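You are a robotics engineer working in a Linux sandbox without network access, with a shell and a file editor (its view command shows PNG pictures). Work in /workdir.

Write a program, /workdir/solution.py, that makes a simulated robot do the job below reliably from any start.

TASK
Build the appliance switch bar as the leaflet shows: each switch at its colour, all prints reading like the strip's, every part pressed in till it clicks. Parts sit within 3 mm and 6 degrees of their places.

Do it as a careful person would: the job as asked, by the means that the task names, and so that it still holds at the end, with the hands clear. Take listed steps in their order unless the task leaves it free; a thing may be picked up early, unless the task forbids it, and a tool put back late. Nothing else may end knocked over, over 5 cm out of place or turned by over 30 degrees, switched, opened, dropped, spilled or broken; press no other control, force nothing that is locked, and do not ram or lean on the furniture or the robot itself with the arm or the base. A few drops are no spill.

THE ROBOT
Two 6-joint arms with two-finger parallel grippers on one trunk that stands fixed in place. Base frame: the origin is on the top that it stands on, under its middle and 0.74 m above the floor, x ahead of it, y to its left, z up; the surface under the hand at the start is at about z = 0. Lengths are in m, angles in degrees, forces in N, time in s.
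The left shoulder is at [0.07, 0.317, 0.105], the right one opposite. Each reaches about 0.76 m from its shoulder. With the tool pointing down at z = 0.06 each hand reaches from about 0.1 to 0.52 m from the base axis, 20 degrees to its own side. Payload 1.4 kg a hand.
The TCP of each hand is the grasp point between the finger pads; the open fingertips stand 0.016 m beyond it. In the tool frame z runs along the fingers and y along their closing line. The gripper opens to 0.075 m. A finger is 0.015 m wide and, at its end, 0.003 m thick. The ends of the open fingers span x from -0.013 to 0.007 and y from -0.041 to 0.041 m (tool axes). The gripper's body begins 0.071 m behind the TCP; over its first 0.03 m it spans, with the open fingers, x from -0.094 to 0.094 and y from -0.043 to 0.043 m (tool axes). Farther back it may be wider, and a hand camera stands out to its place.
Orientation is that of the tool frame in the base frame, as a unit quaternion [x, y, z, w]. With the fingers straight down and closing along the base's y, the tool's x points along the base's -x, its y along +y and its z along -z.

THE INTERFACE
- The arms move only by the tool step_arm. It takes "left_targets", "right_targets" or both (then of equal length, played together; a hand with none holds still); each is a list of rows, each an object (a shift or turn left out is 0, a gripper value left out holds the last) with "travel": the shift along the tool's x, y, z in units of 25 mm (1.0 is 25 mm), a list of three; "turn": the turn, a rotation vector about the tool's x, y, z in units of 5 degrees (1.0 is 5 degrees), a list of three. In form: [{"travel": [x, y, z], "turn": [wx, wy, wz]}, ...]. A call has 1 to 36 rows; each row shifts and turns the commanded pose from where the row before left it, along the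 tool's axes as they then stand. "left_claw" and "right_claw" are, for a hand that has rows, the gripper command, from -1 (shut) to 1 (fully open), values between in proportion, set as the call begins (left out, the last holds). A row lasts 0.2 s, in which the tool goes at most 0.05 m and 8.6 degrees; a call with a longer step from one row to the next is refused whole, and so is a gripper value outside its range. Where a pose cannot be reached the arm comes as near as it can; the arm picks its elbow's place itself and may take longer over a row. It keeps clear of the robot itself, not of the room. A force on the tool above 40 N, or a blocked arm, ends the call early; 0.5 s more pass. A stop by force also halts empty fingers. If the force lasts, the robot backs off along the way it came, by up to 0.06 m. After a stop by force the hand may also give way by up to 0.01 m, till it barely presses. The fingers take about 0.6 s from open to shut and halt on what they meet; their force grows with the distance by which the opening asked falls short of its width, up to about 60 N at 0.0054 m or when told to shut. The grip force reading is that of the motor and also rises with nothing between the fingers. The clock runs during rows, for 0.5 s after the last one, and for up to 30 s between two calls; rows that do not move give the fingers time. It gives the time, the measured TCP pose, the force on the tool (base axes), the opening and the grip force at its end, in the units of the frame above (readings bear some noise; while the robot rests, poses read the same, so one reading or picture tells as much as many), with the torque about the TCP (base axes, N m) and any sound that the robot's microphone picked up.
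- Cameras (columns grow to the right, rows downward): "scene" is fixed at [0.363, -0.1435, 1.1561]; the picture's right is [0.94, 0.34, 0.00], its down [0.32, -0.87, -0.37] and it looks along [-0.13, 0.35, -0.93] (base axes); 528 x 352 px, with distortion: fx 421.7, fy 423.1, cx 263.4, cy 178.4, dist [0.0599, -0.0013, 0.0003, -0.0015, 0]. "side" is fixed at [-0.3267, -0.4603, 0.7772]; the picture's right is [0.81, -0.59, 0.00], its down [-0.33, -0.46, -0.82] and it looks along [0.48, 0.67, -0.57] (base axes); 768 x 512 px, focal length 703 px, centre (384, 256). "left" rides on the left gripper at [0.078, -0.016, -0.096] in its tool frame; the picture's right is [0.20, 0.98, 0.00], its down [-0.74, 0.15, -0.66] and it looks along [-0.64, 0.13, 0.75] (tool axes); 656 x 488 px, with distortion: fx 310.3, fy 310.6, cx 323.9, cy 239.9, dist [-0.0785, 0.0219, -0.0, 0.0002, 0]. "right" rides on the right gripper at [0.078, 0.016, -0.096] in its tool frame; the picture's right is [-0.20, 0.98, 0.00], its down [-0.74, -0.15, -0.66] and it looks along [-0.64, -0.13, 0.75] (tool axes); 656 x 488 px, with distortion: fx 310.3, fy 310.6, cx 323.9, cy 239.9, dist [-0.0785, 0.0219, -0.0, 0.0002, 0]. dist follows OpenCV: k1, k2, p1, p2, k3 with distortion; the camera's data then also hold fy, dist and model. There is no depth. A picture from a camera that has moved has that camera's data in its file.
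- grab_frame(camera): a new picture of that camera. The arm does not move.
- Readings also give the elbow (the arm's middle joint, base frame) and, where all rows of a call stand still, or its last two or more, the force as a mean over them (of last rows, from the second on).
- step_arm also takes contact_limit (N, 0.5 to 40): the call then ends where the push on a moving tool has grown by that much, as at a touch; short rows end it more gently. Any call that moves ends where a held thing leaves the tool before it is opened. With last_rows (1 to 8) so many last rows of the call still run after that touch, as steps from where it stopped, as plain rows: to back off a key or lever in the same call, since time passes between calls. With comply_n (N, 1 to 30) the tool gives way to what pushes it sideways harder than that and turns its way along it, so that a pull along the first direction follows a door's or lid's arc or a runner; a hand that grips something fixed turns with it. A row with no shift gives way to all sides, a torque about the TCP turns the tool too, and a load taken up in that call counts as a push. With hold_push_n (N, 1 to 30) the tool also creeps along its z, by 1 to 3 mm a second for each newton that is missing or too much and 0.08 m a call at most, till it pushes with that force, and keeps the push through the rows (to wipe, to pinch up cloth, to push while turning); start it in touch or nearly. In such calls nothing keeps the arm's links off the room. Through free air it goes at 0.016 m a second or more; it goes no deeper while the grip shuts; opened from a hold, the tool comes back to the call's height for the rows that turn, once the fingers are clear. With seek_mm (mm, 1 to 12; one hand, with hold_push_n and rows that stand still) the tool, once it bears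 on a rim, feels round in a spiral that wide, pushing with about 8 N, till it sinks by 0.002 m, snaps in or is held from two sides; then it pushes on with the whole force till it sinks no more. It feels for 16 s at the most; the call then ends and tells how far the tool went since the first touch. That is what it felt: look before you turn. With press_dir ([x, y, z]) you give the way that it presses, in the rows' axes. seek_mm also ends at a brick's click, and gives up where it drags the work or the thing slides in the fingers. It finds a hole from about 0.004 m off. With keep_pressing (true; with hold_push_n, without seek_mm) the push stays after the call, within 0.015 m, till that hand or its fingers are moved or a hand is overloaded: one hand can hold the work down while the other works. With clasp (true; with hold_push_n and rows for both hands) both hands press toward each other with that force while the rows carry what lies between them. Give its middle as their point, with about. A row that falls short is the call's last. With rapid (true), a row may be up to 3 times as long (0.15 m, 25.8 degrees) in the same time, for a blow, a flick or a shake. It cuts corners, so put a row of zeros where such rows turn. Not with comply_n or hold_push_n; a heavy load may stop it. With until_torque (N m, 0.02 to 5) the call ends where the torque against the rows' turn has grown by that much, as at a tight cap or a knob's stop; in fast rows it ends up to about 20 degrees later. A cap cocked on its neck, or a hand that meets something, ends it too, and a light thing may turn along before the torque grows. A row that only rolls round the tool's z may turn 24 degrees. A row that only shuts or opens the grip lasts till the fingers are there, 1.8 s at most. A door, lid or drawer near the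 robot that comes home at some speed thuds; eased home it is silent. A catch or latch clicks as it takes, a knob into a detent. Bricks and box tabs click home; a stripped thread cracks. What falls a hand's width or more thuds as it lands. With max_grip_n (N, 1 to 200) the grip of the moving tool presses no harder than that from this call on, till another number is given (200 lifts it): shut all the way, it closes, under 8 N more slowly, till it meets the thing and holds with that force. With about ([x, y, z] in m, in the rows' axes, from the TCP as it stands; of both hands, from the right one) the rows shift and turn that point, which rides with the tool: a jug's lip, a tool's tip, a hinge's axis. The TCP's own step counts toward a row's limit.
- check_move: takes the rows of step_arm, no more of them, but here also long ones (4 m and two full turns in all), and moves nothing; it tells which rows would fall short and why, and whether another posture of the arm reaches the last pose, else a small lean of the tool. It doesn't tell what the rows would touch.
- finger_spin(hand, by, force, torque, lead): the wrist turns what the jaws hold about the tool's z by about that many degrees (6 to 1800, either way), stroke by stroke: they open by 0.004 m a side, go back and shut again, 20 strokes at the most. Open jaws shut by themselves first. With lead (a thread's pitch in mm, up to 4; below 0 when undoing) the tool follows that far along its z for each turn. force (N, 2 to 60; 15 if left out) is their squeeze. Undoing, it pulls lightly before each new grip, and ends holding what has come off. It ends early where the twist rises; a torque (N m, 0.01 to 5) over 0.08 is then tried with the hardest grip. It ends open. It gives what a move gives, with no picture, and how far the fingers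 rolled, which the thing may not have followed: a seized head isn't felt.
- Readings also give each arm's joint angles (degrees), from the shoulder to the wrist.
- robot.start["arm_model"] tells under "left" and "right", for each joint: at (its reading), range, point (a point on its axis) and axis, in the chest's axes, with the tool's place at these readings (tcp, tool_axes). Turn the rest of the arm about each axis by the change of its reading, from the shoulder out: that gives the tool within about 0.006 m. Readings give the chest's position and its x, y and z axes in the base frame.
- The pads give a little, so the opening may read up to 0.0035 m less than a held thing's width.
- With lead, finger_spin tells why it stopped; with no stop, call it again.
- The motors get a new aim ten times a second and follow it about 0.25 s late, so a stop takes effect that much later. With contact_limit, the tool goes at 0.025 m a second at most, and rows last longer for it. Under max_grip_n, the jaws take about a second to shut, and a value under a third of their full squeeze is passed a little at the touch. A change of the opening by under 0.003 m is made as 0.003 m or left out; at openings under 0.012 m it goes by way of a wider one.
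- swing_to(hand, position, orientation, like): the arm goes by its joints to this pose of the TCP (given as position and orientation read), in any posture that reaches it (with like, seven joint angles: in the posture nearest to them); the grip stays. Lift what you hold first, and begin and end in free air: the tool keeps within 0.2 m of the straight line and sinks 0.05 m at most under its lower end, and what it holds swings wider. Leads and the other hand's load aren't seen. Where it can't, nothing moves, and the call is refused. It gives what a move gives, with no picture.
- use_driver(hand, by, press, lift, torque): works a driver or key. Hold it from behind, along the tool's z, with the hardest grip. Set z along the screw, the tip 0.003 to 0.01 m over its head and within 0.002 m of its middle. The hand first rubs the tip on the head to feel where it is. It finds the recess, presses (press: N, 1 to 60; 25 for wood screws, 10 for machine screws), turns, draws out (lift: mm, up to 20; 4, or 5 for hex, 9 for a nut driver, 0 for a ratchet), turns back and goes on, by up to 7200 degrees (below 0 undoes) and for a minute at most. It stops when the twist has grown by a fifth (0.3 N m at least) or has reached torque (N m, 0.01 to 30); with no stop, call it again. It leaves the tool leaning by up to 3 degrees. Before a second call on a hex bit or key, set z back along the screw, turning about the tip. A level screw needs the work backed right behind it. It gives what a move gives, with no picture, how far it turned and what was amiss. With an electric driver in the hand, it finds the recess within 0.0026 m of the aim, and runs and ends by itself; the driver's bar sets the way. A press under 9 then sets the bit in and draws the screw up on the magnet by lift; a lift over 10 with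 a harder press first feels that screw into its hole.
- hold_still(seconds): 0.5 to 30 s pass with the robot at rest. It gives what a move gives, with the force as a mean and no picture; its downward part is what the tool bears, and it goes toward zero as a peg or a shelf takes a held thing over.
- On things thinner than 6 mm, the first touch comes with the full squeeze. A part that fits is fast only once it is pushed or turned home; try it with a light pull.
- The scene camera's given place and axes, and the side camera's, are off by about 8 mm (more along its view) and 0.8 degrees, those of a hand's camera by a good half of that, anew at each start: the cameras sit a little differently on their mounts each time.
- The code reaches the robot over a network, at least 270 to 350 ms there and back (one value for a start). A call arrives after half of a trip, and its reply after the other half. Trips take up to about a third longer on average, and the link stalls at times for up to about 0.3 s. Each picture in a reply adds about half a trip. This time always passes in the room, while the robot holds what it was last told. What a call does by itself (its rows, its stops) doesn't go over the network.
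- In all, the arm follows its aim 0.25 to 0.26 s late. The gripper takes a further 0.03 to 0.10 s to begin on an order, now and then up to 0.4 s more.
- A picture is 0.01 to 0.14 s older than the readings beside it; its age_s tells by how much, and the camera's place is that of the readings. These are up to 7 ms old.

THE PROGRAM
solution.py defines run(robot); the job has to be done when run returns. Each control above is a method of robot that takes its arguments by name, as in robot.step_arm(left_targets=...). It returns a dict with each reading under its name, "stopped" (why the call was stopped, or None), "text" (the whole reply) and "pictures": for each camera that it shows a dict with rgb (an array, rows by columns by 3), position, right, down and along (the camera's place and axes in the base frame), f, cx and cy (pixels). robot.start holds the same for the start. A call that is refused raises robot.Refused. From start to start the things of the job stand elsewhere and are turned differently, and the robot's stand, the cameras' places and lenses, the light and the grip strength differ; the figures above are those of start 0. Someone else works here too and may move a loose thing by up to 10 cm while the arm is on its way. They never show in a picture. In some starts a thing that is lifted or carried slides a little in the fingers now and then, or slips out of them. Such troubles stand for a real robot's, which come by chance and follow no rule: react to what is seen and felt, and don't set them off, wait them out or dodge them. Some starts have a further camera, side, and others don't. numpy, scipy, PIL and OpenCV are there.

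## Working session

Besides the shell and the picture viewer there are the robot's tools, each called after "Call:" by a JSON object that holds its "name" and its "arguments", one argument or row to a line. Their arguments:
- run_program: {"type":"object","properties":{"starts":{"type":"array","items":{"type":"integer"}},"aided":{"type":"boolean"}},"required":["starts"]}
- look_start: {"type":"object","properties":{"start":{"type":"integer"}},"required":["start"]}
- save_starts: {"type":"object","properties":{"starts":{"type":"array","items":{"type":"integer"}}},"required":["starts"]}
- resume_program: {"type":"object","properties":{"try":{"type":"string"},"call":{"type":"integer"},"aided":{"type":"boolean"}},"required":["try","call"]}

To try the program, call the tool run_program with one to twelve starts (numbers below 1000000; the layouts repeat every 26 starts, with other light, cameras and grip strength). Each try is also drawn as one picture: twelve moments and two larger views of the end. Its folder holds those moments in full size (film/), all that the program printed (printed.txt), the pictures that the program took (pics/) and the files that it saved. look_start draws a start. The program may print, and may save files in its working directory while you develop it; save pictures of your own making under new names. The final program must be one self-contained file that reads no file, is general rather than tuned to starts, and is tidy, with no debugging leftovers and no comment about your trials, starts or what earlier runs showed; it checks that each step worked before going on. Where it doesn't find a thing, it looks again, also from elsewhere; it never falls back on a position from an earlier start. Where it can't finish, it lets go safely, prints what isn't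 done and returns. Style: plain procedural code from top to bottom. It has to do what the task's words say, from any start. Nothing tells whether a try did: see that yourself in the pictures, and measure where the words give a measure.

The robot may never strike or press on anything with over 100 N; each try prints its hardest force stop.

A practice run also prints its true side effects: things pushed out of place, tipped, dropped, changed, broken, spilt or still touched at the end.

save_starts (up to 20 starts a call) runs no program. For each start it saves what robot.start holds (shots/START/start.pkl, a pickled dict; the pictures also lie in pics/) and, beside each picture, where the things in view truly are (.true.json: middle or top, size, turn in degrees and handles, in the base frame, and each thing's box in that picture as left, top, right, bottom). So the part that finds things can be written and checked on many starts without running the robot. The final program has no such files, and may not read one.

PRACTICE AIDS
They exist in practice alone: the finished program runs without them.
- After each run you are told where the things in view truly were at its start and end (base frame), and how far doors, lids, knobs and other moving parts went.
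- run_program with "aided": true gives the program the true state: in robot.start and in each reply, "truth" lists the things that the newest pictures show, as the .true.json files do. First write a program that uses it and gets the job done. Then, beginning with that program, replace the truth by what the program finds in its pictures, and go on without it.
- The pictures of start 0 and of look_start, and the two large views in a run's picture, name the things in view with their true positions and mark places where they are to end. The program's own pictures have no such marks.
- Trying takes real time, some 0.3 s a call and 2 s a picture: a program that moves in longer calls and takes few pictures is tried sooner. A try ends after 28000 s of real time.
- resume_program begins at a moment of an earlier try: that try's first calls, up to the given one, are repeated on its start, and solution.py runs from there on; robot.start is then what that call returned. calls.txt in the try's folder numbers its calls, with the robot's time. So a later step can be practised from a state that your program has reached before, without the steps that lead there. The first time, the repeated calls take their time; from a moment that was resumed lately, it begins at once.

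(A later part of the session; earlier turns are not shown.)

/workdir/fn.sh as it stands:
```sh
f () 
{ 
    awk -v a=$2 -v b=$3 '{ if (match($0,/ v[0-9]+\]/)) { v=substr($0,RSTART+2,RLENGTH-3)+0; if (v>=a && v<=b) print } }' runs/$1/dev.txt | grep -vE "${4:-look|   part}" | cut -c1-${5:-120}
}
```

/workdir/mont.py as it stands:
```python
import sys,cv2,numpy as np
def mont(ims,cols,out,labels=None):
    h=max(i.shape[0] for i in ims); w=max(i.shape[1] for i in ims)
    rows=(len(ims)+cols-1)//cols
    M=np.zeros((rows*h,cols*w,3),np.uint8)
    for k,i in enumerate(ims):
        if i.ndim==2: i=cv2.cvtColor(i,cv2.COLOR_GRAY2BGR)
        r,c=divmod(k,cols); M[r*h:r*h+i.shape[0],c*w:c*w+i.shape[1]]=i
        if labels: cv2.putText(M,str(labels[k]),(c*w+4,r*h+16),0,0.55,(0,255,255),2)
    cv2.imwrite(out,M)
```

Call:
{"name": "run_program", "arguments": {
  "starts": [401,404,411,412,413,414,415,416,417,418,419,420],
  "aided": false
}}

```text
start 401: the program ran to its end; ended at 1205 s after 598 calls; force stops 0; side effects: none; picture: runs/058_start401/film.png
truly, at the start (base frame, m): cable grommet middle [0.351, -0.124, 0.008], turned -108.0 degrees; cable grommet middle [0.321, -0.008, 0.008], turned -79.0 degrees; grid frame middle [0.42, 0.465, 0.017], turned -90.0 degrees; red oven switch module middle [0.219, 0.095, 0.012], turned -127.0 degrees; blue fridge switch module middle [0.31, 0.601, 0.012], turned 63.0 degrees; green washer switch module middle [0.365, 0.47, 0.012], turned -128.0 degrees; yellow hood switch module middle [0.036, 0.628, 0.012], turned -68.0 degrees; fuse module middle [0.391, 0.702, 0.012], turned 146.0 degrees; fuse module middle [0.088, 0.546, 0.012], turned -8.0 degrees; fuse module middle [0.203, -0.067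, 0.012], turned -92.0 degrees; fuse module middle [0.131, 0.387, 0.012], turned -63.0 degrees; clip-on face plate middle [0.42, 0.155, 0.017], turned -90.0 degrees; red tap valve middle [0.415, -0.25, 0.035], turned -90.0 degrees; cross handle middle [0.33, -0.265, 0.007], turned -100.0 degrees; blue tap valve middle [0.415, -0.18, 0.035], turned -90.0 degrees; spout bush middle [0.33, -0.175, 0.011], turned -90.0 degrees
truly, at the end (base frame, m): cable grommet middle [0.285, 0.37, 0.024], turned -64.0 degrees; cable grommet middle [0.285, 0.25, 0.024], turned -36.0 degrees; grid frame middle [0.285, 0.31, 0.053], turned -90.0 degrees; red oven switch module middle [0.285, 0.401, 0.053], turned -90.0 degrees; blue fridge switch module middle [0.285, 0.349, 0.053], turned -90.0 degrees; green washer switch module middle [0.285, 0.297, 0.053], turned -90.0 degrees; yellow hood switch module middle [0.285, 0.245, 0.053], turned -90.0 degrees; fuse module middle [0.285, 0.271, 0.052], turned -90.0 degrees; fuse module middle [0.285, 0.375, 0.052], turned -90.0 degrees; fuse module middle [0.285, 0.219, 0.052], turned -90.0 degrees; fuse module middle [0.285, 0.323, 0.052], turned -90.0 degrees; clip-on face plate middle [0.285, 0.31, 0.062], turned -90.0 degrees; pillar base ring middle [0.245, -0.275, 0.004], turned -90.0 degrees; cross handle middle [0.33, -0.265, 0.007], turned -100.0 degrees; blue index button middle [0.245, -0.2, 0.008], turned -90.0 degrees; spout bush middle [0.33, -0.175, 0.011], turned -90.0 degrees
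Trying again, as no clear way for the arm.
Trying again, as no clear way for the arm.
Trying again, as no clear way for the arm.
Trying again, as no clear way for the arm.

start 404: the program ran to its end; ended at 1208 s after 604 calls; force stops 0; side effects: none; picture: runs/058_start404/film.png
truly, at the start (base frame, m): cable grommet middle [0.027, 0.094, 0.008], turned -73.0 degrees; cable grommet middle [0.139, -0.019, 0.008], turned -61.0 degrees; grid frame middle [0.37, 0.315, 0.017], turned -90.0 degrees; red oven switch module middle [0.281, -0.135, 0.012], turned 142.0 degrees; blue fridge switch module middle [0.223, 0.477, 0.012], turned 146.0 degrees; green washer switch module middle [0.157, 0.303, 0.012], turned -46.0 degrees; yellow hood switch module middle [0.291, 0.547, 0.012], turned -3.0 degrees; fuse module middle [0.098, 0.488, 0.012], turned -155.0 degrees; fuse module middle [0.278, 0.341, 0.012], turned -172.0 degrees; fuse module middle [0.317, 0.089, 0.012], turned -18.0 degrees; fuse module middle [0.035, 0.565, 0.012], turned 130.0 degrees; clip-on face plate middle [0.37, 0.005, 0.017], turned -90.0 degrees; blue tap valve middle [0.365, -0.33, 0.035], turned -90.0 degrees; red tap valve middle [0.365, -0.4, 0.035], turned -90.0 degrees; spout bush middle [0.28, -0.325, 0.011], turned -90.0 degrees; leaflet middle [0.534, 0.425, 0.133], turned -90.0 degrees
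truly, at the end (base frame, m): cable grommet middle [0.235, 0.22, 0.024], turned 40.0 degrees; cable grommet middle [0.235, 0.1, 0.024], turned 14.0 degrees; grid frame middle [0.235, 0.16, 0.053], turned -90.0 degrees; red oven switch module middle [0.235, 0.251, 0.053], turned -90.0 degrees; blue fridge switch module middle [0.235, 0.199, 0.053], turned -90.0 degrees; green washer switch module middle [0.235, 0.147, 0.053], turned -90.0 degrees; yellow hood switch module middle [0.235, 0.095, 0.053], turned -90.0 degrees; fuse module middle [0.235, 0.173, 0.052], turned -90.0 degrees; fuse module middle [0.235, 0.225, 0.052], turned -90.0 degrees; fuse module middle [0.235, 0.069, 0.052], turned -90.0 degrees; fuse module middle [0.235, 0.121, 0.052], turned -90.0 degrees; clip-on face plate middle [0.235, 0.16, 0.062], turned -90.0 degrees; spout bush middle [0.28, -0.325, 0.011], turned -90.0 degrees; valve shroud middle [0.205, -0.275, 0.017], turned -90.0 degrees; blue tap valve middle [0.365, -0.33, 0.035], turned -90.0 degrees; blue index button middle [0.195, -0.35, 0.008], turned -90.0 degrees

start 411: the program ran to its end; ended at 1246 s after 611 calls; force stops 0; side effects: none; picture: runs/058_start411/film.png
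truly, at the start (base frame, m): cable grommet middle [0.357, 0.342, 0.008], turned -57.0 degrees; cable grommet middle [0.179, 0.218, 0.008], turned 100.0 degrees; grid frame middle [0.42, 0.465, 0.017], turned -90.0 degrees; red oven switch module middle [0.379, -0.122, 0.012], turned 13.0 degrees; blue fridge switch module middle [0.182, 0.367, 0.012], turned -112.0 degrees; green washer switch module middle [0.057, 0.649, 0.012], turned 59.0 degrees; yellow hood switch module middle [0.121, 0.474, 0.012], turned -107.0 degrees; fuse module middle [0.278, 0.509, 0.012], turned -80.0 degrees; fuse module middle [0.294, 0.716, 0.012], turned 121.0 degrees; fuse module middle [0.311, 0.044, 0.012], turned 179.0 degrees; fuse module middle [0.287, 0.587, 0.012], turned -139.0 degrees; clip-on face plate middle [0.42, 0.155, 0.017], turned -90.0 degrees; red tap valve middle [0.415, -0.25, 0.035], turned -90.0 degrees; cross handle middle [0.33, -0.265, 0.007], turned -100.0 degrees; blue tap valve middle [0.415, -0.18, 0.035], turned -90.0 degrees; spout bush middle [0.33, -0.175, 0.011], turned -90.0 degrees
truly, at the end (base frame, m): cable grommet middle [0.285, 0.37, 0.024], turned -57.0 degrees; cable grommet middle [0.285, 0.25, 0.024], turned 102.0 degrees; grid frame middle [0.285, 0.31, 0.053], turned -90.0 degrees; red oven switch module middle [0.285, 0.401, 0.053], turned -90.0 degrees; blue fridge switch module middle [0.285, 0.349, 0.053], turned -90.0 degrees; green washer switch module middle [0.285, 0.297, 0.053], turned -90.0 degrees; yellow hood switch module middle [0.285, 0.245, 0.053], turned -90.0 degrees; fuse module middle [0.285, 0.375, 0.052], turned -90.0 degrees; fuse module middle [0.285, 0.271, 0.052], turned -90.0 degrees; fuse module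 middle [0.285, 0.219, 0.052], turned -90.0 degrees; fuse module middle [0.285, 0.323, 0.052], turned -90.0 degrees; clip-on face plate middle [0.285, 0.31, 0.062], turned -90.0 degrees; pillar base ring middle [0.245, -0.275, 0.004], turned -90.0 degrees; cross handle middle [0.33, -0.265, 0.007], turned -100.0 degrees; blue index button middle [0.245, -0.2, 0.008], turned -90.0 degrees; spout bush middle [0.33, -0.175, 0.011], turned -90.0 degrees

start 412: the program ran to its end; ended at 1248 s after 625 calls; force stops 0; side effects: none; picture: runs/058_start412/film.png
truly, at the start (base frame, m): cable grommet middle [0.213, 0.157, 0.008], turned -133.0 degrees; cable grommet middle [0.413, -0.035, 0.008], turned -36.0 degrees; grid frame middle [0.423, 0.472, 0.017], turned -90.0 degrees; red oven switch module middle [0.271, -0.011, 0.012], turned -136.0 degrees; blue fridge switch module middle [0.218, 0.551, 0.012], turned -37.0 degrees; green washer switch module middle [0.301, 0.514, 0.012], turned 152.0 degrees; yellow hood switch module middle [0.221, 0.655, 0.012], turned -133.0 degrees; fuse module middle [0.305, 0.608, 0.012], turned -124.0 degrees; fuse module middle [0.37, 0.717, 0.012], turned -154.0 degrees; fuse module middle [0.077, 0.075, 0.012], turned -150.0 degrees; fuse module middle [0.142, 0.313, 0.012], turned 105.0 degrees; clip-on face plate middle [0.42, 0.155, 0.017], turned -90.0 degrees; red tap valve middle [0.415, -0.25, 0.035], turned -90.0 degrees; cross handle middle [0.33, -0.265, 0.007], turned -100.0 degrees; blue tap valve middle [0.415, -0.18, 0.035], turned -90.0 degrees; spout bush middle [0.33, -0.175, 0.011], turned -90.0 degrees
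truly, at the end (base frame, m): cable grommet middle [0.285, 0.25, 0.024], turned -148.0 degrees; cable grommet middle [0.285, 0.37, 0.024], turned 13.0 degrees; grid frame middle [0.285, 0.31, 0.053], turned -90.0 degrees; red oven switch module middle [0.285, 0.401, 0.053], turned -90.0 degrees; blue fridge switch module middle [0.285, 0.349, 0.053], turned -90.0 degrees; green washer switch module middle [0.285, 0.297, 0.053], turned -90.0 degrees; yellow hood switch module middle [0.285, 0.245, 0.053], turned -90.0 degrees; fuse module middle [0.285, 0.375, 0.052], turned -90.0 degrees; fuse module middle [0.285, 0.323, 0.052], turned -90.0 degrees; fuse module middle [0.285, 0.219, 0.052], turned -90.0 degrees; fuse module middle [0.285, 0.271, 0.052], turned -90.0 degrees; clip-on face plate middle [0.285, 0.31, 0.062], turned -90.0 degrees; pillar base ring middle [0.245, -0.275, 0.004], turned -90.0 degrees; cross handle middle [0.33, -0.265, 0.007], turned -100.0 degrees; blue index button middle [0.245, -0.2, 0.008], turned -90.0 degrees; spout bush middle [0.33, -0.175, 0.011], turned -90.0 degrees
Trying again, as the part has left the fingers.
Trying again, as the arm was stopped: stopped in row 10 (left hand): the held thing left the tool; the commanded pose is now the measured one.

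start 413: the program ran to its end; ended at 1267 s after 634 calls; force stops 0; side effects: none; picture: runs/058_start413/film.png
truly, at the start (base frame, m): cable grommet middle [0.13, 0.156, 0.008], turned 106.0 degrees; cable grommet middle [0.208, 0.163, 0.008], turned -177.0 degrees; grid frame middle [0.42, 0.465, 0.017], turned -90.0 degrees; red oven switch module middle [0.2, 0.039, 0.012], turned 72.0 degrees; blue fridge switch module middle [0.156, 0.263, 0.012], turned 30.0 degrees; green washer switch module middle [0.198, 0.353, 0.012], turned -84.0 degrees; yellow hood switch module middle [0.358, 0.693, 0.012], turned -165.0 degrees; fuse module middle [0.311, 0.548, 0.012], turned -12.0 degrees; fuse module middle [0.211, 0.453, 0.012], turned -83.0 degrees; fuse module middle [0.286, 0.071, 0.012], turned -97.0 degrees; fuse module middle [0.139, 0.576, 0.012], turned -169.0 degrees; clip-on face plate middle [0.421, 0.156, 0.017], turned -90.0 degrees; red tap valve middle [0.415, -0.25, 0.035], turned -90.0 degrees; cross handle middle [0.33, -0.265, 0.007], turned -100.0 degrees; blue tap valve middle [0.415, -0.18, 0.035], turned -90.0 degrees; spout bush middle [0.33, -0.175, 0.011], turned -90.0 degrees
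truly, at the end (base frame, m): cable grommet middle [0.285, 0.37, 0.024], turned 136.0 degrees; cable grommet middle [0.285, 0.25, 0.024], turned -177.0 degrees; grid frame middle [0.285, 0.31, 0.053], turned -90.0 degrees; red oven switch module middle [0.285, 0.401, 0.053], turned -90.0 degrees; blue fridge switch module middle [0.285, 0.349, 0.053], turned -90.0 degrees; green washer switch module middle [0.285, 0.297, 0.053], turned -90.0 degrees; yellow hood switch module middle [0.285, 0.245, 0.053], turned -90.0 degrees; fuse module middle [0.285, 0.323, 0.052], turned -90.0 degrees; fuse module middle [0.285, 0.375, 0.052], turned -90.0 degrees; fuse module middle [0.285, 0.219, 0.052], turned -90.0 degrees; fuse module middle [0.285, 0.271, 0.052], turned -90.0 degrees; clip-on face plate middle [0.285, 0.31, 0.062], turned -90.0 degrees; pillar base ring middle [0.245, -0.275, 0.004], turned -90.0 degrees; cross handle middle [0.33, -0.265, 0.007], turned -100.0 degrees; blue index button middle [0.245, -0.2, 0.008], turned -90.0 degrees; spout bush middle [0.33, -0.175, 0.011], turned -90.0 degrees
Trying again, as the arm fell short.
Trying again, as no clear way for the arm.
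Trying again, as the arm was stopped: stopped in row 6 (left hand): the held thing left the tool; the commanded pose is now the measured one.

start 414: the program ran to its end; ended at 1195 s after 592 calls; force stops 0; side effects: none; picture: runs/058_start414/film.png
truly, at the start (base frame, m): cable grommet middle [0.298, 0.06, 0.008], turned -101.0 degrees; cable grommet middle [0.186, 0.153, 0.008], turned -163.0 degrees; grid frame middle [0.42, 0.465, 0.017], turned -90.0 degrees; red oven switch module middle [0.146, 0.052, 0.012], turned 70.0 degrees; blue fridge switch module middle [0.149, 0.295, 0.012], turned 1.0 degrees; green washer switch module middle [0.362, 0.427, 0.012], turned -165.0 degrees; yellow hood switch module middle [0.295, 0.541, 0.012], turned -76.0 degrees; fuse module middle [0.057, 0.494, 0.012], turned -155.0 degrees; fuse module middle [0.133, 0.407, 0.012], turned -166.0 degrees; fuse module middle [0.126, -0.081, 0.012], turned 10.0 degrees; fuse module middle [0.315, 0.648, 0.012], turned 19.0 degrees; clip-on face plate middle [0.42, 0.155, 0.017], turned -90.0 degrees; red tap valve middle [0.415, -0.25, 0.035], turned -90.0 degrees; cross handle middle [0.33, -0.265, 0.007], turned -100.0 degrees; blue tap valve middle [0.415, -0.18, 0.035], turned -90.0 degrees; spout bush middle [0.33, -0.175, 0.011], turned -90.0 degrees
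truly, at the end (base frame, m): cable grommet middle [0.285, 0.37, 0.024], turned -55.0 degrees; cable grommet middle [0.285, 0.25, 0.024], turned -118.0 degrees; grid frame middle [0.285, 0.31, 0.053], turned -90.0 degrees; red oven switch module middle [0.285, 0.401, 0.053], turned -90.0 degrees; blue fridge switch module middle [0.285, 0.349, 0.053], turned -90.0 degrees; green washer switch module middle [0.285, 0.297, 0.053], turned -90.0 degrees; yellow hood switch module middle [0.285, 0.245, 0.053], turned -90.0 degrees; fuse module middle [0.285, 0.323, 0.052], turned -90.0 degrees; fuse module middle [0.285, 0.375, 0.052], turned -90.0 degrees; fuse module middle [0.285, 0.219, 0.052], turned -90.0 degrees; fuse module middle [0.285, 0.271, 0.052], turned -90.0 degrees; clip-on face plate middle [0.285, 0.31, 0.062], turned -90.0 degrees; pillar base ring middle [0.245, -0.275, 0.004], turned -90.0 degrees; cross handle middle [0.33, -0.265, 0.007], turned -100.0 degrees; blue index button middle [0.245, -0.2, 0.008], turned -90.0 degrees; spout bush middle [0.33, -0.175, 0.011], turned -90.0 degrees

start 415: the program ran to its end; ended at 1117 s after 568 calls; force stops 0; side effects: none; picture: runs/058_start415/film.png
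truly, at the start (base frame, m): cable grommet middle [0.089, 0.043, 0.008], turned 158.0 degrees; cable grommet middle [0.236, 0.063, 0.008], turned 12.0 degrees; grid frame middle [0.42, 0.465, 0.017], turned -90.0 degrees; red oven switch module middle [0.31, -0.063, 0.012], turned -121.0 degrees; blue fridge switch module middle [0.208, 0.424, 0.012], turned -170.0 degrees; green washer switch module middle [0.251, 0.642, 0.012], turned 155.0 degrees; yellow hood switch module middle [0.371, 0.766, 0.012], turned 147.0 degrees; fuse module middle [0.428, 0.65, 0.012], turned -129.0 degrees; fuse module middle [0.239, 0.739, 0.012], turned 49.0 degrees; fuse module middle [0.305, 0.016, 0.012], turned -86.0 degrees; fuse module middle [0.314, 0.62, 0.012], turned 7.0 degrees; clip-on face plate middle [0.42, 0.155, 0.017], turned -90.0 degrees; red tap valve middle [0.415, -0.25, 0.035], turned -90.0 degrees; cross handle middle [0.33, -0.265, 0.007], turned -100.0 degrees; blue tap valve middle [0.415, -0.18, 0.035], turned -90.0 degrees; spout bush middle [0.33, -0.175, 0.011], turned -90.0 degrees
truly, at the end (base frame, m): cable grommet middle [0.285, 0.37, 0.024], turned -159.0 degrees; cable grommet middle [0.285, 0.25, 0.024], turned 73.0 degrees; grid frame middle [0.285, 0.31, 0.053], turned -90.0 degrees; red oven switch module middle [0.285, 0.401, 0.053], turned -90.0 degrees; blue fridge switch module middle [0.285, 0.349, 0.053], turned -90.0 degrees; green washer switch module middle [0.285, 0.297, 0.053], turned -90.0 degrees; yellow hood switch module middle [0.285, 0.245, 0.053], turned -90.0 degrees; fuse module middle [0.285, 0.271, 0.052], turned -90.0 degrees; fuse module middle [0.285, 0.323, 0.052], turned -90.0 degrees; fuse module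 middle [0.285, 0.219, 0.052], turned -90.0 degrees; fuse module middle [0.285, 0.375, 0.052], turned -90.0 degrees; clip-on face plate middle [0.285, 0.31, 0.062], turned -90.0 degrees; pillar base ring middle [0.245, -0.275, 0.004], turned -90.0 degrees; cross handle middle [0.33, -0.265, 0.007], turned -100.0 degrees; blue index button middle [0.245, -0.2, 0.008], turned -90.0 degrees; spout bush middle [0.33, -0.175, 0.011], turned -90.0 degrees

start 416: the program ran to its end; ended at 1185 s after 592 calls; force stops 0; side effects: none; picture: runs/058_start416/film.png
truly, at the start (base frame, m): cable grommet middle [0.185, 0.033, 0.008], turned 79.0 degrees; cable grommet middle [0.432, -0.024, 0.008], turned 90.0 degrees; grid frame middle [0.42, 0.465, 0.017], turned -90.0 degrees; red oven switch module middle [0.191, 0.104, 0.012], turned -147.0 degrees; blue fridge switch module middle [0.323, 0.581, 0.012], turned 138.0 degrees; green washer switch module middle [0.203, 0.317, 0.012], turned 142.0 degrees; yellow hood switch module middle [0.181, 0.491, 0.012], turned 23.0 degrees; fuse module middle [0.257, 0.553, 0.012], turned -120.0 degrees; fuse module middle [0.4, 0.696, 0.012], turned 71.0 degrees; fuse module middle [0.306, -0.003, 0.012], turned 74.0 degrees; fuse module middle [0.442, 0.626, 0.012], turned -115.0 degrees; clip-on face plate middle [0.42, 0.155, 0.017], turned -90.0 degrees; red tap valve middle [0.415, -0.25, 0.035], turned -90.0 degrees; cross handle middle [0.33, -0.265, 0.007], turned -100.0 degrees; blue tap valve middle [0.415, -0.18, 0.035], turned -90.0 degrees; spout bush middle [0.33, -0.175, 0.011], turned -90.0 degrees
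truly, at the end (base frame, m): cable grommet middle [0.285, 0.25, 0.024], turned 137.0 degrees; cable grommet middle [0.284, 0.37, 0.024], turned -136.0 degrees; grid frame middle [0.285, 0.31, 0.053], turned -90.0 degrees; red oven switch module middle [0.285, 0.401, 0.053], turned -90.0 degrees; blue fridge switch module middle [0.285, 0.349, 0.053], turned -90.0 degrees; green washer switch module middle [0.285, 0.297, 0.053], turned -90.0 degrees; yellow hood switch module middle [0.285, 0.245, 0.053], turned -90.0 degrees; fuse module middle [0.285, 0.375, 0.052], turned -90.0 degrees; fuse module middle [0.285, 0.323, 0.052], turned -90.0 degrees; fuse module middle [0.285, 0.219, 0.052], turned -90.0 degrees; fuse module middle [0.285, 0.271, 0.052], turned -90.0 degrees; clip-on face plate middle [0.285, 0.31, 0.062], turned -90.0 degrees; pillar base ring middle [0.245, -0.275, 0.004], turned -90.0 degrees; cross handle middle [0.33, -0.265, 0.007], turned -100.0 degrees; blue index button middle [0.245, -0.2, 0.008], turned -90.0 degrees; spout bush middle [0.33, -0.175, 0.011], turned -90.0 degrees
Trying again, as no clear way for the arm.

start 417: the program ran to its end; ended at 1222 s after 614 calls; force stops 0; side effects: none; picture: runs/058_start417/film.png
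truly, at the start (base frame, m): cable grommet middle [0.262, 0.1, 0.008], turned -168.0 degrees; cable grommet middle [0.325, 0.075, 0.008], turned -125.0 degrees; grid frame middle [0.42, 0.465, 0.017], turned -90.0 degrees; red oven switch module middle [0.29, -0.001, 0.012], turned 60.0 degrees; blue fridge switch module middle [0.143, 0.67, 0.012], turned -72.0 degrees; green washer switch module middle [0.252, 0.576, 0.012], turned -7.0 degrees; yellow hood switch module middle [0.449, 0.665, 0.012], turned -102.0 degrees; fuse module middle [0.163, 0.379, 0.012], turned 7.0 degrees; fuse module middle [0.208, 0.509, 0.012], turned 174.0 degrees; fuse module middle [0.106, 0.042, 0.012], turned 71.0 degrees; fuse module middle [0.263, 0.642, 0.012], turned -89.0 degrees; clip-on face plate middle [0.42, 0.155, 0.017], turned -90.0 degrees; red tap valve middle [0.415, -0.25, 0.035], turned -90.0 degrees; cross handle middle [0.33, -0.265, 0.007], turned -100.0 degrees; blue tap valve middle [0.415, -0.18, 0.035], turned -90.0 degrees; spout bush middle [0.33, -0.175, 0.011], turned -90.0 degrees
truly, at the end (base frame, m): cable grommet middle [0.285, 0.25, 0.024], turned -123.0 degrees; cable grommet middle [0.285, 0.37, 0.024], turned -75.0 degrees; grid frame middle [0.285, 0.31, 0.053], turned -90.0 degrees; red oven switch module middle [0.285, 0.401, 0.053], turned -90.0 degrees; blue fridge switch module middle [0.285, 0.349, 0.053], turned -90.0 degrees; green washer switch module middle [0.285, 0.297, 0.053], turned -90.0 degrees; yellow hood switch module middle [0.285, 0.245, 0.053], turned -90.0 degrees; fuse module middle [0.285, 0.323, 0.052], turned -90.0 degrees; fuse module middle [0.285, 0.375, 0.052], turned -90.0 degrees; fuse module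 middle [0.285, 0.219, 0.052], turned -90.0 degrees; fuse module middle [0.285, 0.271, 0.052], turned -90.0 degrees; clip-on face plate middle [0.285, 0.31, 0.062], turned -90.0 degrees; pillar base ring middle [0.245, -0.275, 0.004], turned -90.0 degrees; cross handle middle [0.33, -0.265, 0.007], turned -100.0 degrees; blue index button middle [0.245, -0.2, 0.008], turned -90.0 degrees; spout bush middle [0.33, -0.175, 0.011], turned -90.0 degrees

start 418: the program ran to its end; ended at 1284 s after 631 calls; force stops 0; side effects: none; picture: runs/058_start418/film.png
truly, at the start (base frame, m): cable grommet middle [0.419, -0.044, 0.008], turned 18.0 degrees; cable grommet middle [0.204, 0.244, 0.008], turned -14.0 degrees; grid frame middle [0.42, 0.465, 0.017], turned -90.0 degrees; red oven switch module middle [0.338, 0.13, 0.012], turned 166.0 degrees; blue fridge switch module middle [0.341, 0.672, 0.012], turned 82.0 degrees; green washer switch module middle [0.36, 0.293, 0.012], turned -1.0 degrees; yellow hood switch module middle [0.135, 0.545, 0.012], turned -68.0 degrees; fuse module middle [0.254, 0.635, 0.012], turned 158.0 degrees; fuse module middle [0.268, 0.52, 0.012], turned 73.0 degrees; fuse module middle [0.089, 0.153, 0.012], turned -4.0 degrees; fuse module middle [0.338, 0.562, 0.012], turned -152.0 degrees; clip-on face plate middle [0.42, 0.155, 0.017], turned -90.0 degrees; red tap valve middle [0.415, -0.25, 0.035], turned -90.0 degrees; cross handle middle [0.33, -0.265, 0.007], turned -100.0 degrees; blue tap valve middle [0.415, -0.18, 0.035], turned -90.0 degrees; spout bush middle [0.33, -0.175, 0.011], turned -90.0 degrees
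truly, at the end (base frame, m): cable grommet middle [0.285, 0.37, 0.024], turned 47.0 degrees; cable grommet middle [0.285, 0.25, 0.024], turned -29.0 degrees; grid frame middle [0.285, 0.31, 0.053], turned -90.0 degrees; red oven switch module middle [0.285, 0.401, 0.053], turned -90.0 degrees; blue fridge switch module middle [0.285, 0.349, 0.053], turned -90.0 degrees; green washer switch module middle [0.285, 0.297, 0.053], turned -90.0 degrees; yellow hood switch module middle [0.285, 0.245, 0.053], turned -90.0 degrees; fuse module middle [0.285, 0.323, 0.052], turned -89.0 degrees; fuse module middle [0.285, 0.375, 0.052], turned -90.0 degrees; fuse module middle [0.285, 0.219, 0.052], turned -90.0 degrees; fuse module middle [0.285, 0.271, 0.052], turned -90.0 degrees; clip-on face plate middle [0.285, 0.31, 0.062], turned -90.0 degrees; pillar base ring middle [0.245, -0.275, 0.004], turned -90.0 degrees; cross handle middle [0.33, -0.265, 0.007], turned -100.0 degrees; blue index button middle [0.245, -0.2, 0.008], turned -90.0 degrees; spout bush middle [0.33, -0.175, 0.011], turned -90.0 degrees
Trying again, as the arm was stopped: stopped in row 15 (left hand): the held thing left the tool; the commanded pose is now the measured one.

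start 419: the program ran to its end; ended at 1138 s after 582 calls; force stops 0; side effects: none; picture: runs/058_start419/film.png
truly, at the start (base frame, m): cable grommet middle [0.18, 0.111, 0.008], turned 8.0 degrees; cable grommet middle [0.254, -0.013, 0.008], turned 10.0 degrees; grid frame middle [0.42, 0.465, 0.017], turned -90.0 degrees; red oven switch module middle [0.291, 0.13, 0.012], turned 80.0 degrees; blue fridge switch module middle [0.051, 0.562, 0.012], turned 119.0 degrees; green washer switch module middle [0.2, 0.336, 0.012], turned -13.0 degrees; yellow hood switch module middle [0.33, 0.751, 0.012], turned -166.0 degrees; fuse module middle [0.175, 0.661, 0.012], turned 168.0 degrees; fuse module middle [0.169, 0.569, 0.012], turned 130.0 degrees; fuse module middle [0.341, 0.033, 0.012], turned -93.0 degrees; fuse module middle [0.342, 0.622, 0.012], turned -158.0 degrees; clip-on face plate middle [0.42, 0.155, 0.017], turned -90.0 degrees; red tap valve middle [0.415, -0.25, 0.035], turned -90.0 degrees; cross handle middle [0.33, -0.265, 0.007], turned -100.0 degrees; blue tap valve middle [0.415, -0.18, 0.035], turned -90.0 degrees; spout bush middle [0.33, -0.175, 0.011], turned -90.0 degrees
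truly, at the end (base frame, m): cable grommet middle [0.285, 0.25, 0.024], turned 72.0 degrees; cable grommet middle [0.285, 0.37, 0.024], turned 72.0 degrees; grid frame middle [0.285, 0.31, 0.053], turned -90.0 degrees; red oven switch module middle [0.285, 0.401, 0.053], turned -90.0 degrees; blue fridge switch module middle [0.285, 0.349, 0.053], turned -90.0 degrees; green washer switch module middle [0.285, 0.297, 0.053], turned -90.0 degrees; yellow hood switch module middle [0.285, 0.245, 0.053], turned -90.0 degrees; fuse module middle [0.285, 0.271, 0.052], turned -90.0 degrees; fuse module middle [0.285, 0.323, 0.052], turned -90.0 degrees; fuse module middle [0.285, 0.219, 0.052], turned -90.0 degrees; fuse module middle [0.285, 0.375, 0.052], turned -90.0 degrees; clip-on face plate middle [0.285, 0.31, 0.062], turned -90.0 degrees; pillar base ring middle [0.245, -0.275, 0.004], turned -90.0 degrees; cross handle middle [0.33, -0.265, 0.007], turned -100.0 degrees; blue index button middle [0.245, -0.2, 0.008], turned -90.0 degrees; spout bush middle [0.33, -0.175, 0.011], turned -90.0 degrees
Trying again, as the fingers did not get round the part.

start 420: the program ran to its end; ended at 1303 s after 619 calls; force stops 0; side effects: none; picture: runs/058_start420/film.png
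truly, at the start (base frame, m): cable grommet middle [0.215, 0.381, 0.008], turned -118.0 degrees; cable grommet middle [0.389, -0.072, 0.008], turned -177.0 degrees; grid frame middle [0.42, 0.465, 0.017], turned -90.0 degrees; red oven switch module middle [0.118, 0.121, 0.012], turned -117.0 degrees; blue fridge switch module middle [0.282, 0.601, 0.012], turned 69.0 degrees; green washer switch module middle [0.231, 0.679, 0.012], turned -75.0 degrees; yellow hood switch module middle [0.25, 0.537, 0.012], turned -83.0 degrees; fuse module middle [0.334, 0.696, 0.012], turned -30.0 degrees; fuse module middle [0.201, 0.284, 0.012], turned 74.0 degrees; fuse module middle [0.26, 0.043, 0.012], turned 173.0 degrees; fuse module middle [0.14, 0.473, 0.012], turned -128.0 degrees; clip-on face plate middle [0.42, 0.155, 0.017], turned -90.0 degrees; red tap valve middle [0.415, -0.25, 0.035], turned -90.0 degrees; cross handle middle [0.33, -0.265, 0.007], turned -100.0 degrees; blue tap valve middle [0.415, -0.18, 0.035], turned -90.0 degrees; spout bush middle [0.33, -0.175, 0.011], turned -90.0 degrees
truly, at the end (base frame, m): cable grommet middle [0.285, 0.37, 0.024], turned -117.0 degrees; cable grommet middle [0.285, 0.25, 0.024], turned -43.0 degrees; grid frame middle [0.285, 0.31, 0.053], turned -90.0 degrees; red oven switch module middle [0.285, 0.401, 0.053], turned -90.0 degrees; blue fridge switch module middle [0.285, 0.349, 0.053], turned -90.0 degrees; green washer switch module middle [0.285, 0.297, 0.053], turned -90.0 degrees; yellow hood switch module middle [0.285, 0.245, 0.053], turned -90.0 degrees; fuse module middle [0.285, 0.271, 0.052], turned -90.0 degrees; fuse module middle [0.285, 0.375, 0.052], turned -90.0 degrees; fuse module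 middle [0.285, 0.219, 0.052], turned -90.0 degrees; fuse module middle [0.285, 0.323, 0.052], turned -90.0 degrees; clip-on face plate middle [0.285, 0.31, 0.062], turned -90.0 degrees; pillar base ring middle [0.245, -0.275, 0.004], turned -90.0 degrees; cross handle middle [0.33, -0.265, 0.007], turned -100.0 degrees; blue index button middle [0.245, -0.2, 0.008], turned -90.0 degrees; spout bush middle [0.33, -0.175, 0.011], turned -90.0 degrees
Trying again, as the part has left the fingers.
```

```bash
cd /workdir; python sm.py 058; grep -h -B4 "TROUBLE the fingers did not get round\|TROUBLE the part has left\|TROUBLE the arm fell" runs/058_*/dev.txt | cut -c1-200
```

```text
058_start401 .GRO .GRO .GRI ...GRE ...BLU ...RED .....YEL .FUS .!no clear way for arm@85 ..FUS .!no clear way for arm@92 .!no clear way for arm@92 .!no clear way for arm@92 shove@92 ..b FUS ....FUS .PLA  real time 749 cpu 70 mem 227 
058_start404 .GRO .GRO? press@27 .GRI ..BLU ..YEL? press@47 nograsp@48 ....RED shove@63 lost@65 ....GRE ....FUS ..FUS ..FUS ..FUS .PLA  real time 740 cpu 76 mem 262 
058_start411 .GRO .b GRO .GRI ...BLU ...YEL ..GRE ...RED ...FUS ....FUS ....FUS ..FUS .PLA  real time 747 cpu 50 mem 224 
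058_start412 .GRO .GRO .GRI ..BLU .!has left fingers@38 ..GRE ..b RED ......YEL nograsp@73 ..FUS ..FUS shove@89 ..b FUS ...!slip@112 .lost@114 nograsp@114 ....FUS .PLA  real time 747 cpu 72 mem 260 
058_start413 .GRO .GRO .GRI ..!arm fell short@32 ..GRE ..RED .!no clear way for arm@50 shove@50 ...BLU .!slip@65 ....b YEL ....FUS ..FUS ..b FUS ..FUS .PLA  real time 781 cpu 72 mem 239 
058_start414 .GRO .GRO .GRI nograsp@29 ...GRE shove@40 ...BLU ...YEL ...RED ...FUS ..FUS ..FUS ....FUS .PLA  real time 719 cpu 62 mem 240 
058_start415 .GRO .GRO .GRI ..RED ....BLU ....GRE ...YEL ..FUS ..FUS ..FUS ....FUS .PLA  real time 651 cpu 53 mem 228 
058_start416 .GRO .GRO? .GRI ...GRE ..BLU .!no clear way for arm@55 ...RED ...YEL ...FUS ..FUS ....FUS ....FUS .PLA  real time 715 cpu 60 mem 224 
058_start417 .GRO .GRO .GRI ...BLU ..GRE .......RED ......YEL ...FUS ..FUS ..FUS ..FUS .PLA  real time 731 cpu 68 mem 258 
058_start418 .GRO .GRO .GRI ...b GRE ...BLU ...b YEL ..RED ...FUS .!slip@89 ....FUS ....FUS ...FUS .PLA  real time 766 cpu 61 mem 233 
058_start419 .GRO .GRO .GRI ...GRE ..RED ..BLU ...!fingers did not get ro@64 ....YEL ...FUS ..FUS ...FUS ..FUS .PLA  real time 690 cpu 62 mem 223 
058_start420 .GRO .b GRO? press@28 .GRI ...BLU ...YEL .!has left fingers@56 ...RED ........GRE .FUS ..FUS ...FUS ....FUS .PLA  real time 758 cpu 65 mem 263 
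[167 318s v37]   refit True 0.83 green [-1.   0.3 -1.   1.   1.   0.4]
[168 323s v37]   arrive [ 0.9  0.1 -0.3] dq [-0.1  0.1 -0.1  0.2  0.  -0.1] q [  49.   12.  113.   53.   -1. -105.] gap [7.9] [-1.3, -0.2, -1.0]
[169 324s v37]   grip [ 0.6  0.1 -0.3] w 0.0 of 38 44.5
[171 327s v38] look left at [-199.7   23.4   45.4] q [  49.   11.  110.   57.   -1. -105.] placed bias [ 0.3 -0.2 -0.4 -0.1  0.   0. ]
[171 327s v38] TROUBLE the part has left the fingers
--
[136 262s v31] PICK blue at [  48.4 -131.6   12.4] left cost 1 from [ 1.  -0.  -0.1] x [0.1 0.  1. ]
[139 267s v32] look left at [  45.1 -129.2   74.3] q [  1. -23. 137.  75.   6. -30.] placed bias [ 0.8 -0.1 -0.1 -0.1  0.1  0.1]
[139 267s v32]   refit True 0.83 blue [-1.9 -0.1  1.   0.4 -0.5  0.1]
[140 267s v32]   REPLY step_arm None | ["left hand out of reach, approached as far as the arm can: row 3 (row 3: the arm would meet the robot's body; short by 0.004 m and 0.0 degrees)"] ['left hand ou
[140 269s v32] TROUBLE the arm fell short
--
[301 567s v63] PICK module at [-444.2   49.1   12.3] left cost 1 from [ 0.9 -0.  -0.4] x [-0.4  0.  -0.9]
[304 573s v64] look left at [-442.8   39.2   71.8] q [64. 50. 46. 64. 20. 47.] doubt [1.1 1.  1.3 0.4 0.4 0.3] bias [ 0.  0. -0. -0. -0. -0.]
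[304 573s v64]   refit True 0.83 module [-0.6  1.9 -0.3  0.1 -0.7  0.1]
[305 578s v64]   arrive [1.1 0.1 1.7] dq [ 0.1 -0.4  0.5 -0.1  0.5 -0. ] q [62. 50. 54. 55. 20. 45.] gap [11.6] [-1.4, -2.9, -2.3]
[308 582s v64] TROUBLE the fingers did not get round the part
--
[265 533s v55]   refit True 0.84 red [-1.1 -1.9  0.9  0.2 -0.1 -0.1]
[266 537s v55]   arrive [-0.5 -0.2 -0.5] dq [ 0.   0.3 -0.1  0.2 -0.2 -0. ] q [-19. -17. 158.  46.  38. -78.] gap [7.6] [0.7, 0.6, -0.9]
[267 539s v55]   grip [-0.6  0.1 -0.5] w 0.0 of 38 41.4
[269 541s v56] look left at [ 172.8 -159.2   42.4] q [-19. -21. 155.  52.  38. -78.] doubt [1.  1.  1.  0.4 0.4 0.3] bias [-0.  0.  0. -0. -0. -0.]
[269 541s v56] TROUBLE the part has left the fingers
```

```bash
cd /workdir; export OMP_NUM_THREADS=1; . ./fn.sh; f 058_start412 37 41 "   part" 170; echo; f 058_start420 55 59 "   part" 170; echo; grep -B8 -A6 "FITTED grommet 1 of 2" runs/058_start416/dev.txt | cut -c1-170; python pv.py 058_start412 37 38 39 40; cp v/a.png v/b.png; python pv.py 058_start420 55 56 57 58
```

```text
[167 318s v37] look left at [-199.6   23.7   73.3] q [  48.   10.  105.   64.   -2. -105.] placed bias [ 0.9 -0.  -0.3  0.   0.1  0.2]
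[167 318s v37]   refit True 0.83 green [-1.   0.3 -1.   1.   1.   0.4]
[168 323s v37]   arrive [ 0.9  0.1 -0.3] dq [-0.1  0.1 -0.1  0.2  0.  -0.1] q [  49.   12.  113.   53.   -1. -105.] gap [7.9] [-1.3, -0.2, -1.0]
[169 324s v37]   grip [ 0.6  0.1 -0.3] w 0.0 of 38 44.5
[171 327s v38] look left at [-199.7   23.4   45.4] q [  49.   11.  110.   57.   -1. -105.] placed bias [ 0.3 -0.2 -0.4 -0.1  0.   0. ]
[171 327s v38] TROUBLE the part has left the fingers
[176 334s v39] look left at [-199.    22.9   89.4] q [  49.    8.  103.   67.   -1. -105.] placed bias [-0.1 -0.3 -0.4  0.1  0.1 -0. ]
[176 334s v39] PICK green at [-259.4  -28.7   12.8] left cost 0 from [ 0.7 -0.   0.7] x [-0.7  0.   0.7]
[180 340s v40] look left at [-240.7   -5.3   69.5] q [  36.   21.   96.   75.  -42. -114.] doubt [1.  0.9 1.  0.4 0.4 0.3] bias [ 0.  0. -0.  0. -0.  0.]
[180 340s v40]   refit True 0.79 green [ 0.1  4.7 -1.8  0.1 -0.4 -0.3]
[181 345s v40]   arrive [ 2.5 -0.5 -0.8] dq [-0.2 -0.1  0.3  0.2  0.2 -0.4] q [  39.   22.  105.   64.  -43. -111.] gap [9.] [0.9, -0.1, -1.1]
[183 348s v40]   grip [-0.1 -0.1 -0.3] w 36.9 of 38 57.7
[185 350s v41] look left at [-247.7  -22.8   42.8] q [  39.   21.  103.   67.  -43. -111.] doubt [1.  0.9 1.  0.4 0.4 0.3] bias [-0.  0.  0. -0. -0. -0.]
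[185 350s v41]   hold 0.79 0.79 n 168 w 36.9 [-0.1 -0.2 -0.4 -0.1  0.1  0.2]
[185 350s v41] PLACE green [-220.   -20.    22.2] [0. 0. 1.] False 1000

[265 533s v55] look left at [ 161.1 -152.2   67.5] q [-14. -21. 149.  63.  37. -71.] doubt [1.  1.  1.  0.4 0.4 0.3] bias [0. 0. 0. 0. 0. 0.]
[265 533s v55]   refit True 0.84 red [-1.1 -1.9  0.9  0.2 -0.1 -0.1]
[266 537s v55]   arrive [-0.5 -0.2 -0.5] dq [ 0.   0.3 -0.1  0.2 -0.2 -0. ] q [-19. -17. 158.  46.  38. -78.] gap [7.6] [0.7, 0.6, -0.9]
[267 539s v55]   grip [-0.6  0.1 -0.5] w 0.0 of 38 41.4
[269 541s v56] look left at [ 172.8 -159.2   42.4] q [-19. -21. 155.  52.  38. -78.] doubt [1.  1.  1.  0.4 0.4 0.3] bias [-0.  0.  0. -0. -0. -0.]
[269 541s v56] TROUBLE the part has left the fingers
[274 548s v57] look left at [ 160.4 -152.5   85.2] q [-13. -24. 147.  68.  37. -71.] doubt [1.  1.  1.  0.4 0.4 0.3] bias [ 0. -0.  0.  0. -0. -0.]
[274 548s v57] PICK red at [ 178.5 -250.4   12.2] left cost 12 from [ 1.   0.2 -0. ] x [ 0.2 -1.   0. ]
[278 556s v58] look left at [ 189.1 -245.3   71.5] q [-78.  -4. 124.  72.   9. -52.] placed bias [-0.   0.3  0.2 -0.   0.   0. ]
[278 556s v58]   refit True 0.78 red [-0.9  1.1  0.3 -0.1  0.4 -0.7]
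[279 561s v58]   arrive [ 0.4 -0.1 -0.7] dq [-0.   0.6 -0.2  0.1  0.1 -0. ] q [-79.  -1. 132.  60.   9. -53.] gap [6.4] [-0.7, -0.8, -0.4]
[280 562s v58]   grip [ 0.4 -0.  -0.7] w 34.5 of 34.8 53.7
[282 564s v59] look left at [ 185.9 -248.1   43.4] q [-79.  -3. 129.  65.   9. -53.] placed bias [-0.   0.4 -0.3  0.   0.  -0.1]
[282 564s v59]   hold 0.67 0.75 n 145 w 34.5 [ 0.3 -0.  -0.1  0.2 -0.4  0.4]
[282 564s v59] PLACE red [ 280.  -140.    12.3] [1.  0.  0.1] False 293.04201529636407

[102 178s v27]   line [-0.7, -0.3, 1.4, -0.6, 0.3, -0.3] True
[104 180s v28] look left at [-56.3  -0.1  51.1] q [  8.  -9. 129.  55. -26. -80.] placed bias [-0.2  0.1  0.1 -0.  -0.1 -0.1]
[104 180s v28]   line [0.1, 0.1, -0.1, -0.2, 0.1, -0.3] True
[105 183s v28]    enter -1 reached 1.0 [-0.2  0. ] [0.0, 0.3, 3.5]
[106 185s v28]    push 5 f 7.1 moved [1.  0.4 0.6]
[107 187s v28]    push 10 f 11.4 moved [-0.3  0.3  0.2]
[108 189s v28]    push 15 f 15.0 moved [-0.1  0.1 -1. ]
[109 191s v28]    push 20 f 20.0 moved [ 0.1 -0.  -1.3]
[110 194s v28]   FITTED grommet 1 of 2
[111 194s v28]   REPLY step_arm None | ['heard: snap'] ['heard']
[112 199s v28] PICK grid at [-154.4  135.3   12.4] left cost 0.0 from [-0. -0.  1.] x [1. 0. 0.]
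[116 204s v29] look left at [-153.2  133.4   68.4] q [ 30.  32.  76.  71.  -1. -59.] placed bias [-0.4  0.2  0.  -0.1  0.1 -0. ]
[116 204s v29]   refit True 0.90 grid [-0.9 -0.3  0.4  0.1  0.1  0.1]
[117 209s v29]   arrive [ 0.2 -1.3 -0.8] dq [ 0.  -0.4  0.7 -0.5 -0.1  0.2] q [ 30.  34.  83.  62.  -1. -59.] gap [9.2] [0.2, -0.2, 0.4]
[120 214s v29]   grip [ 0.4  1.3 -0.1] w 53.2 of 54.0 59.5
```

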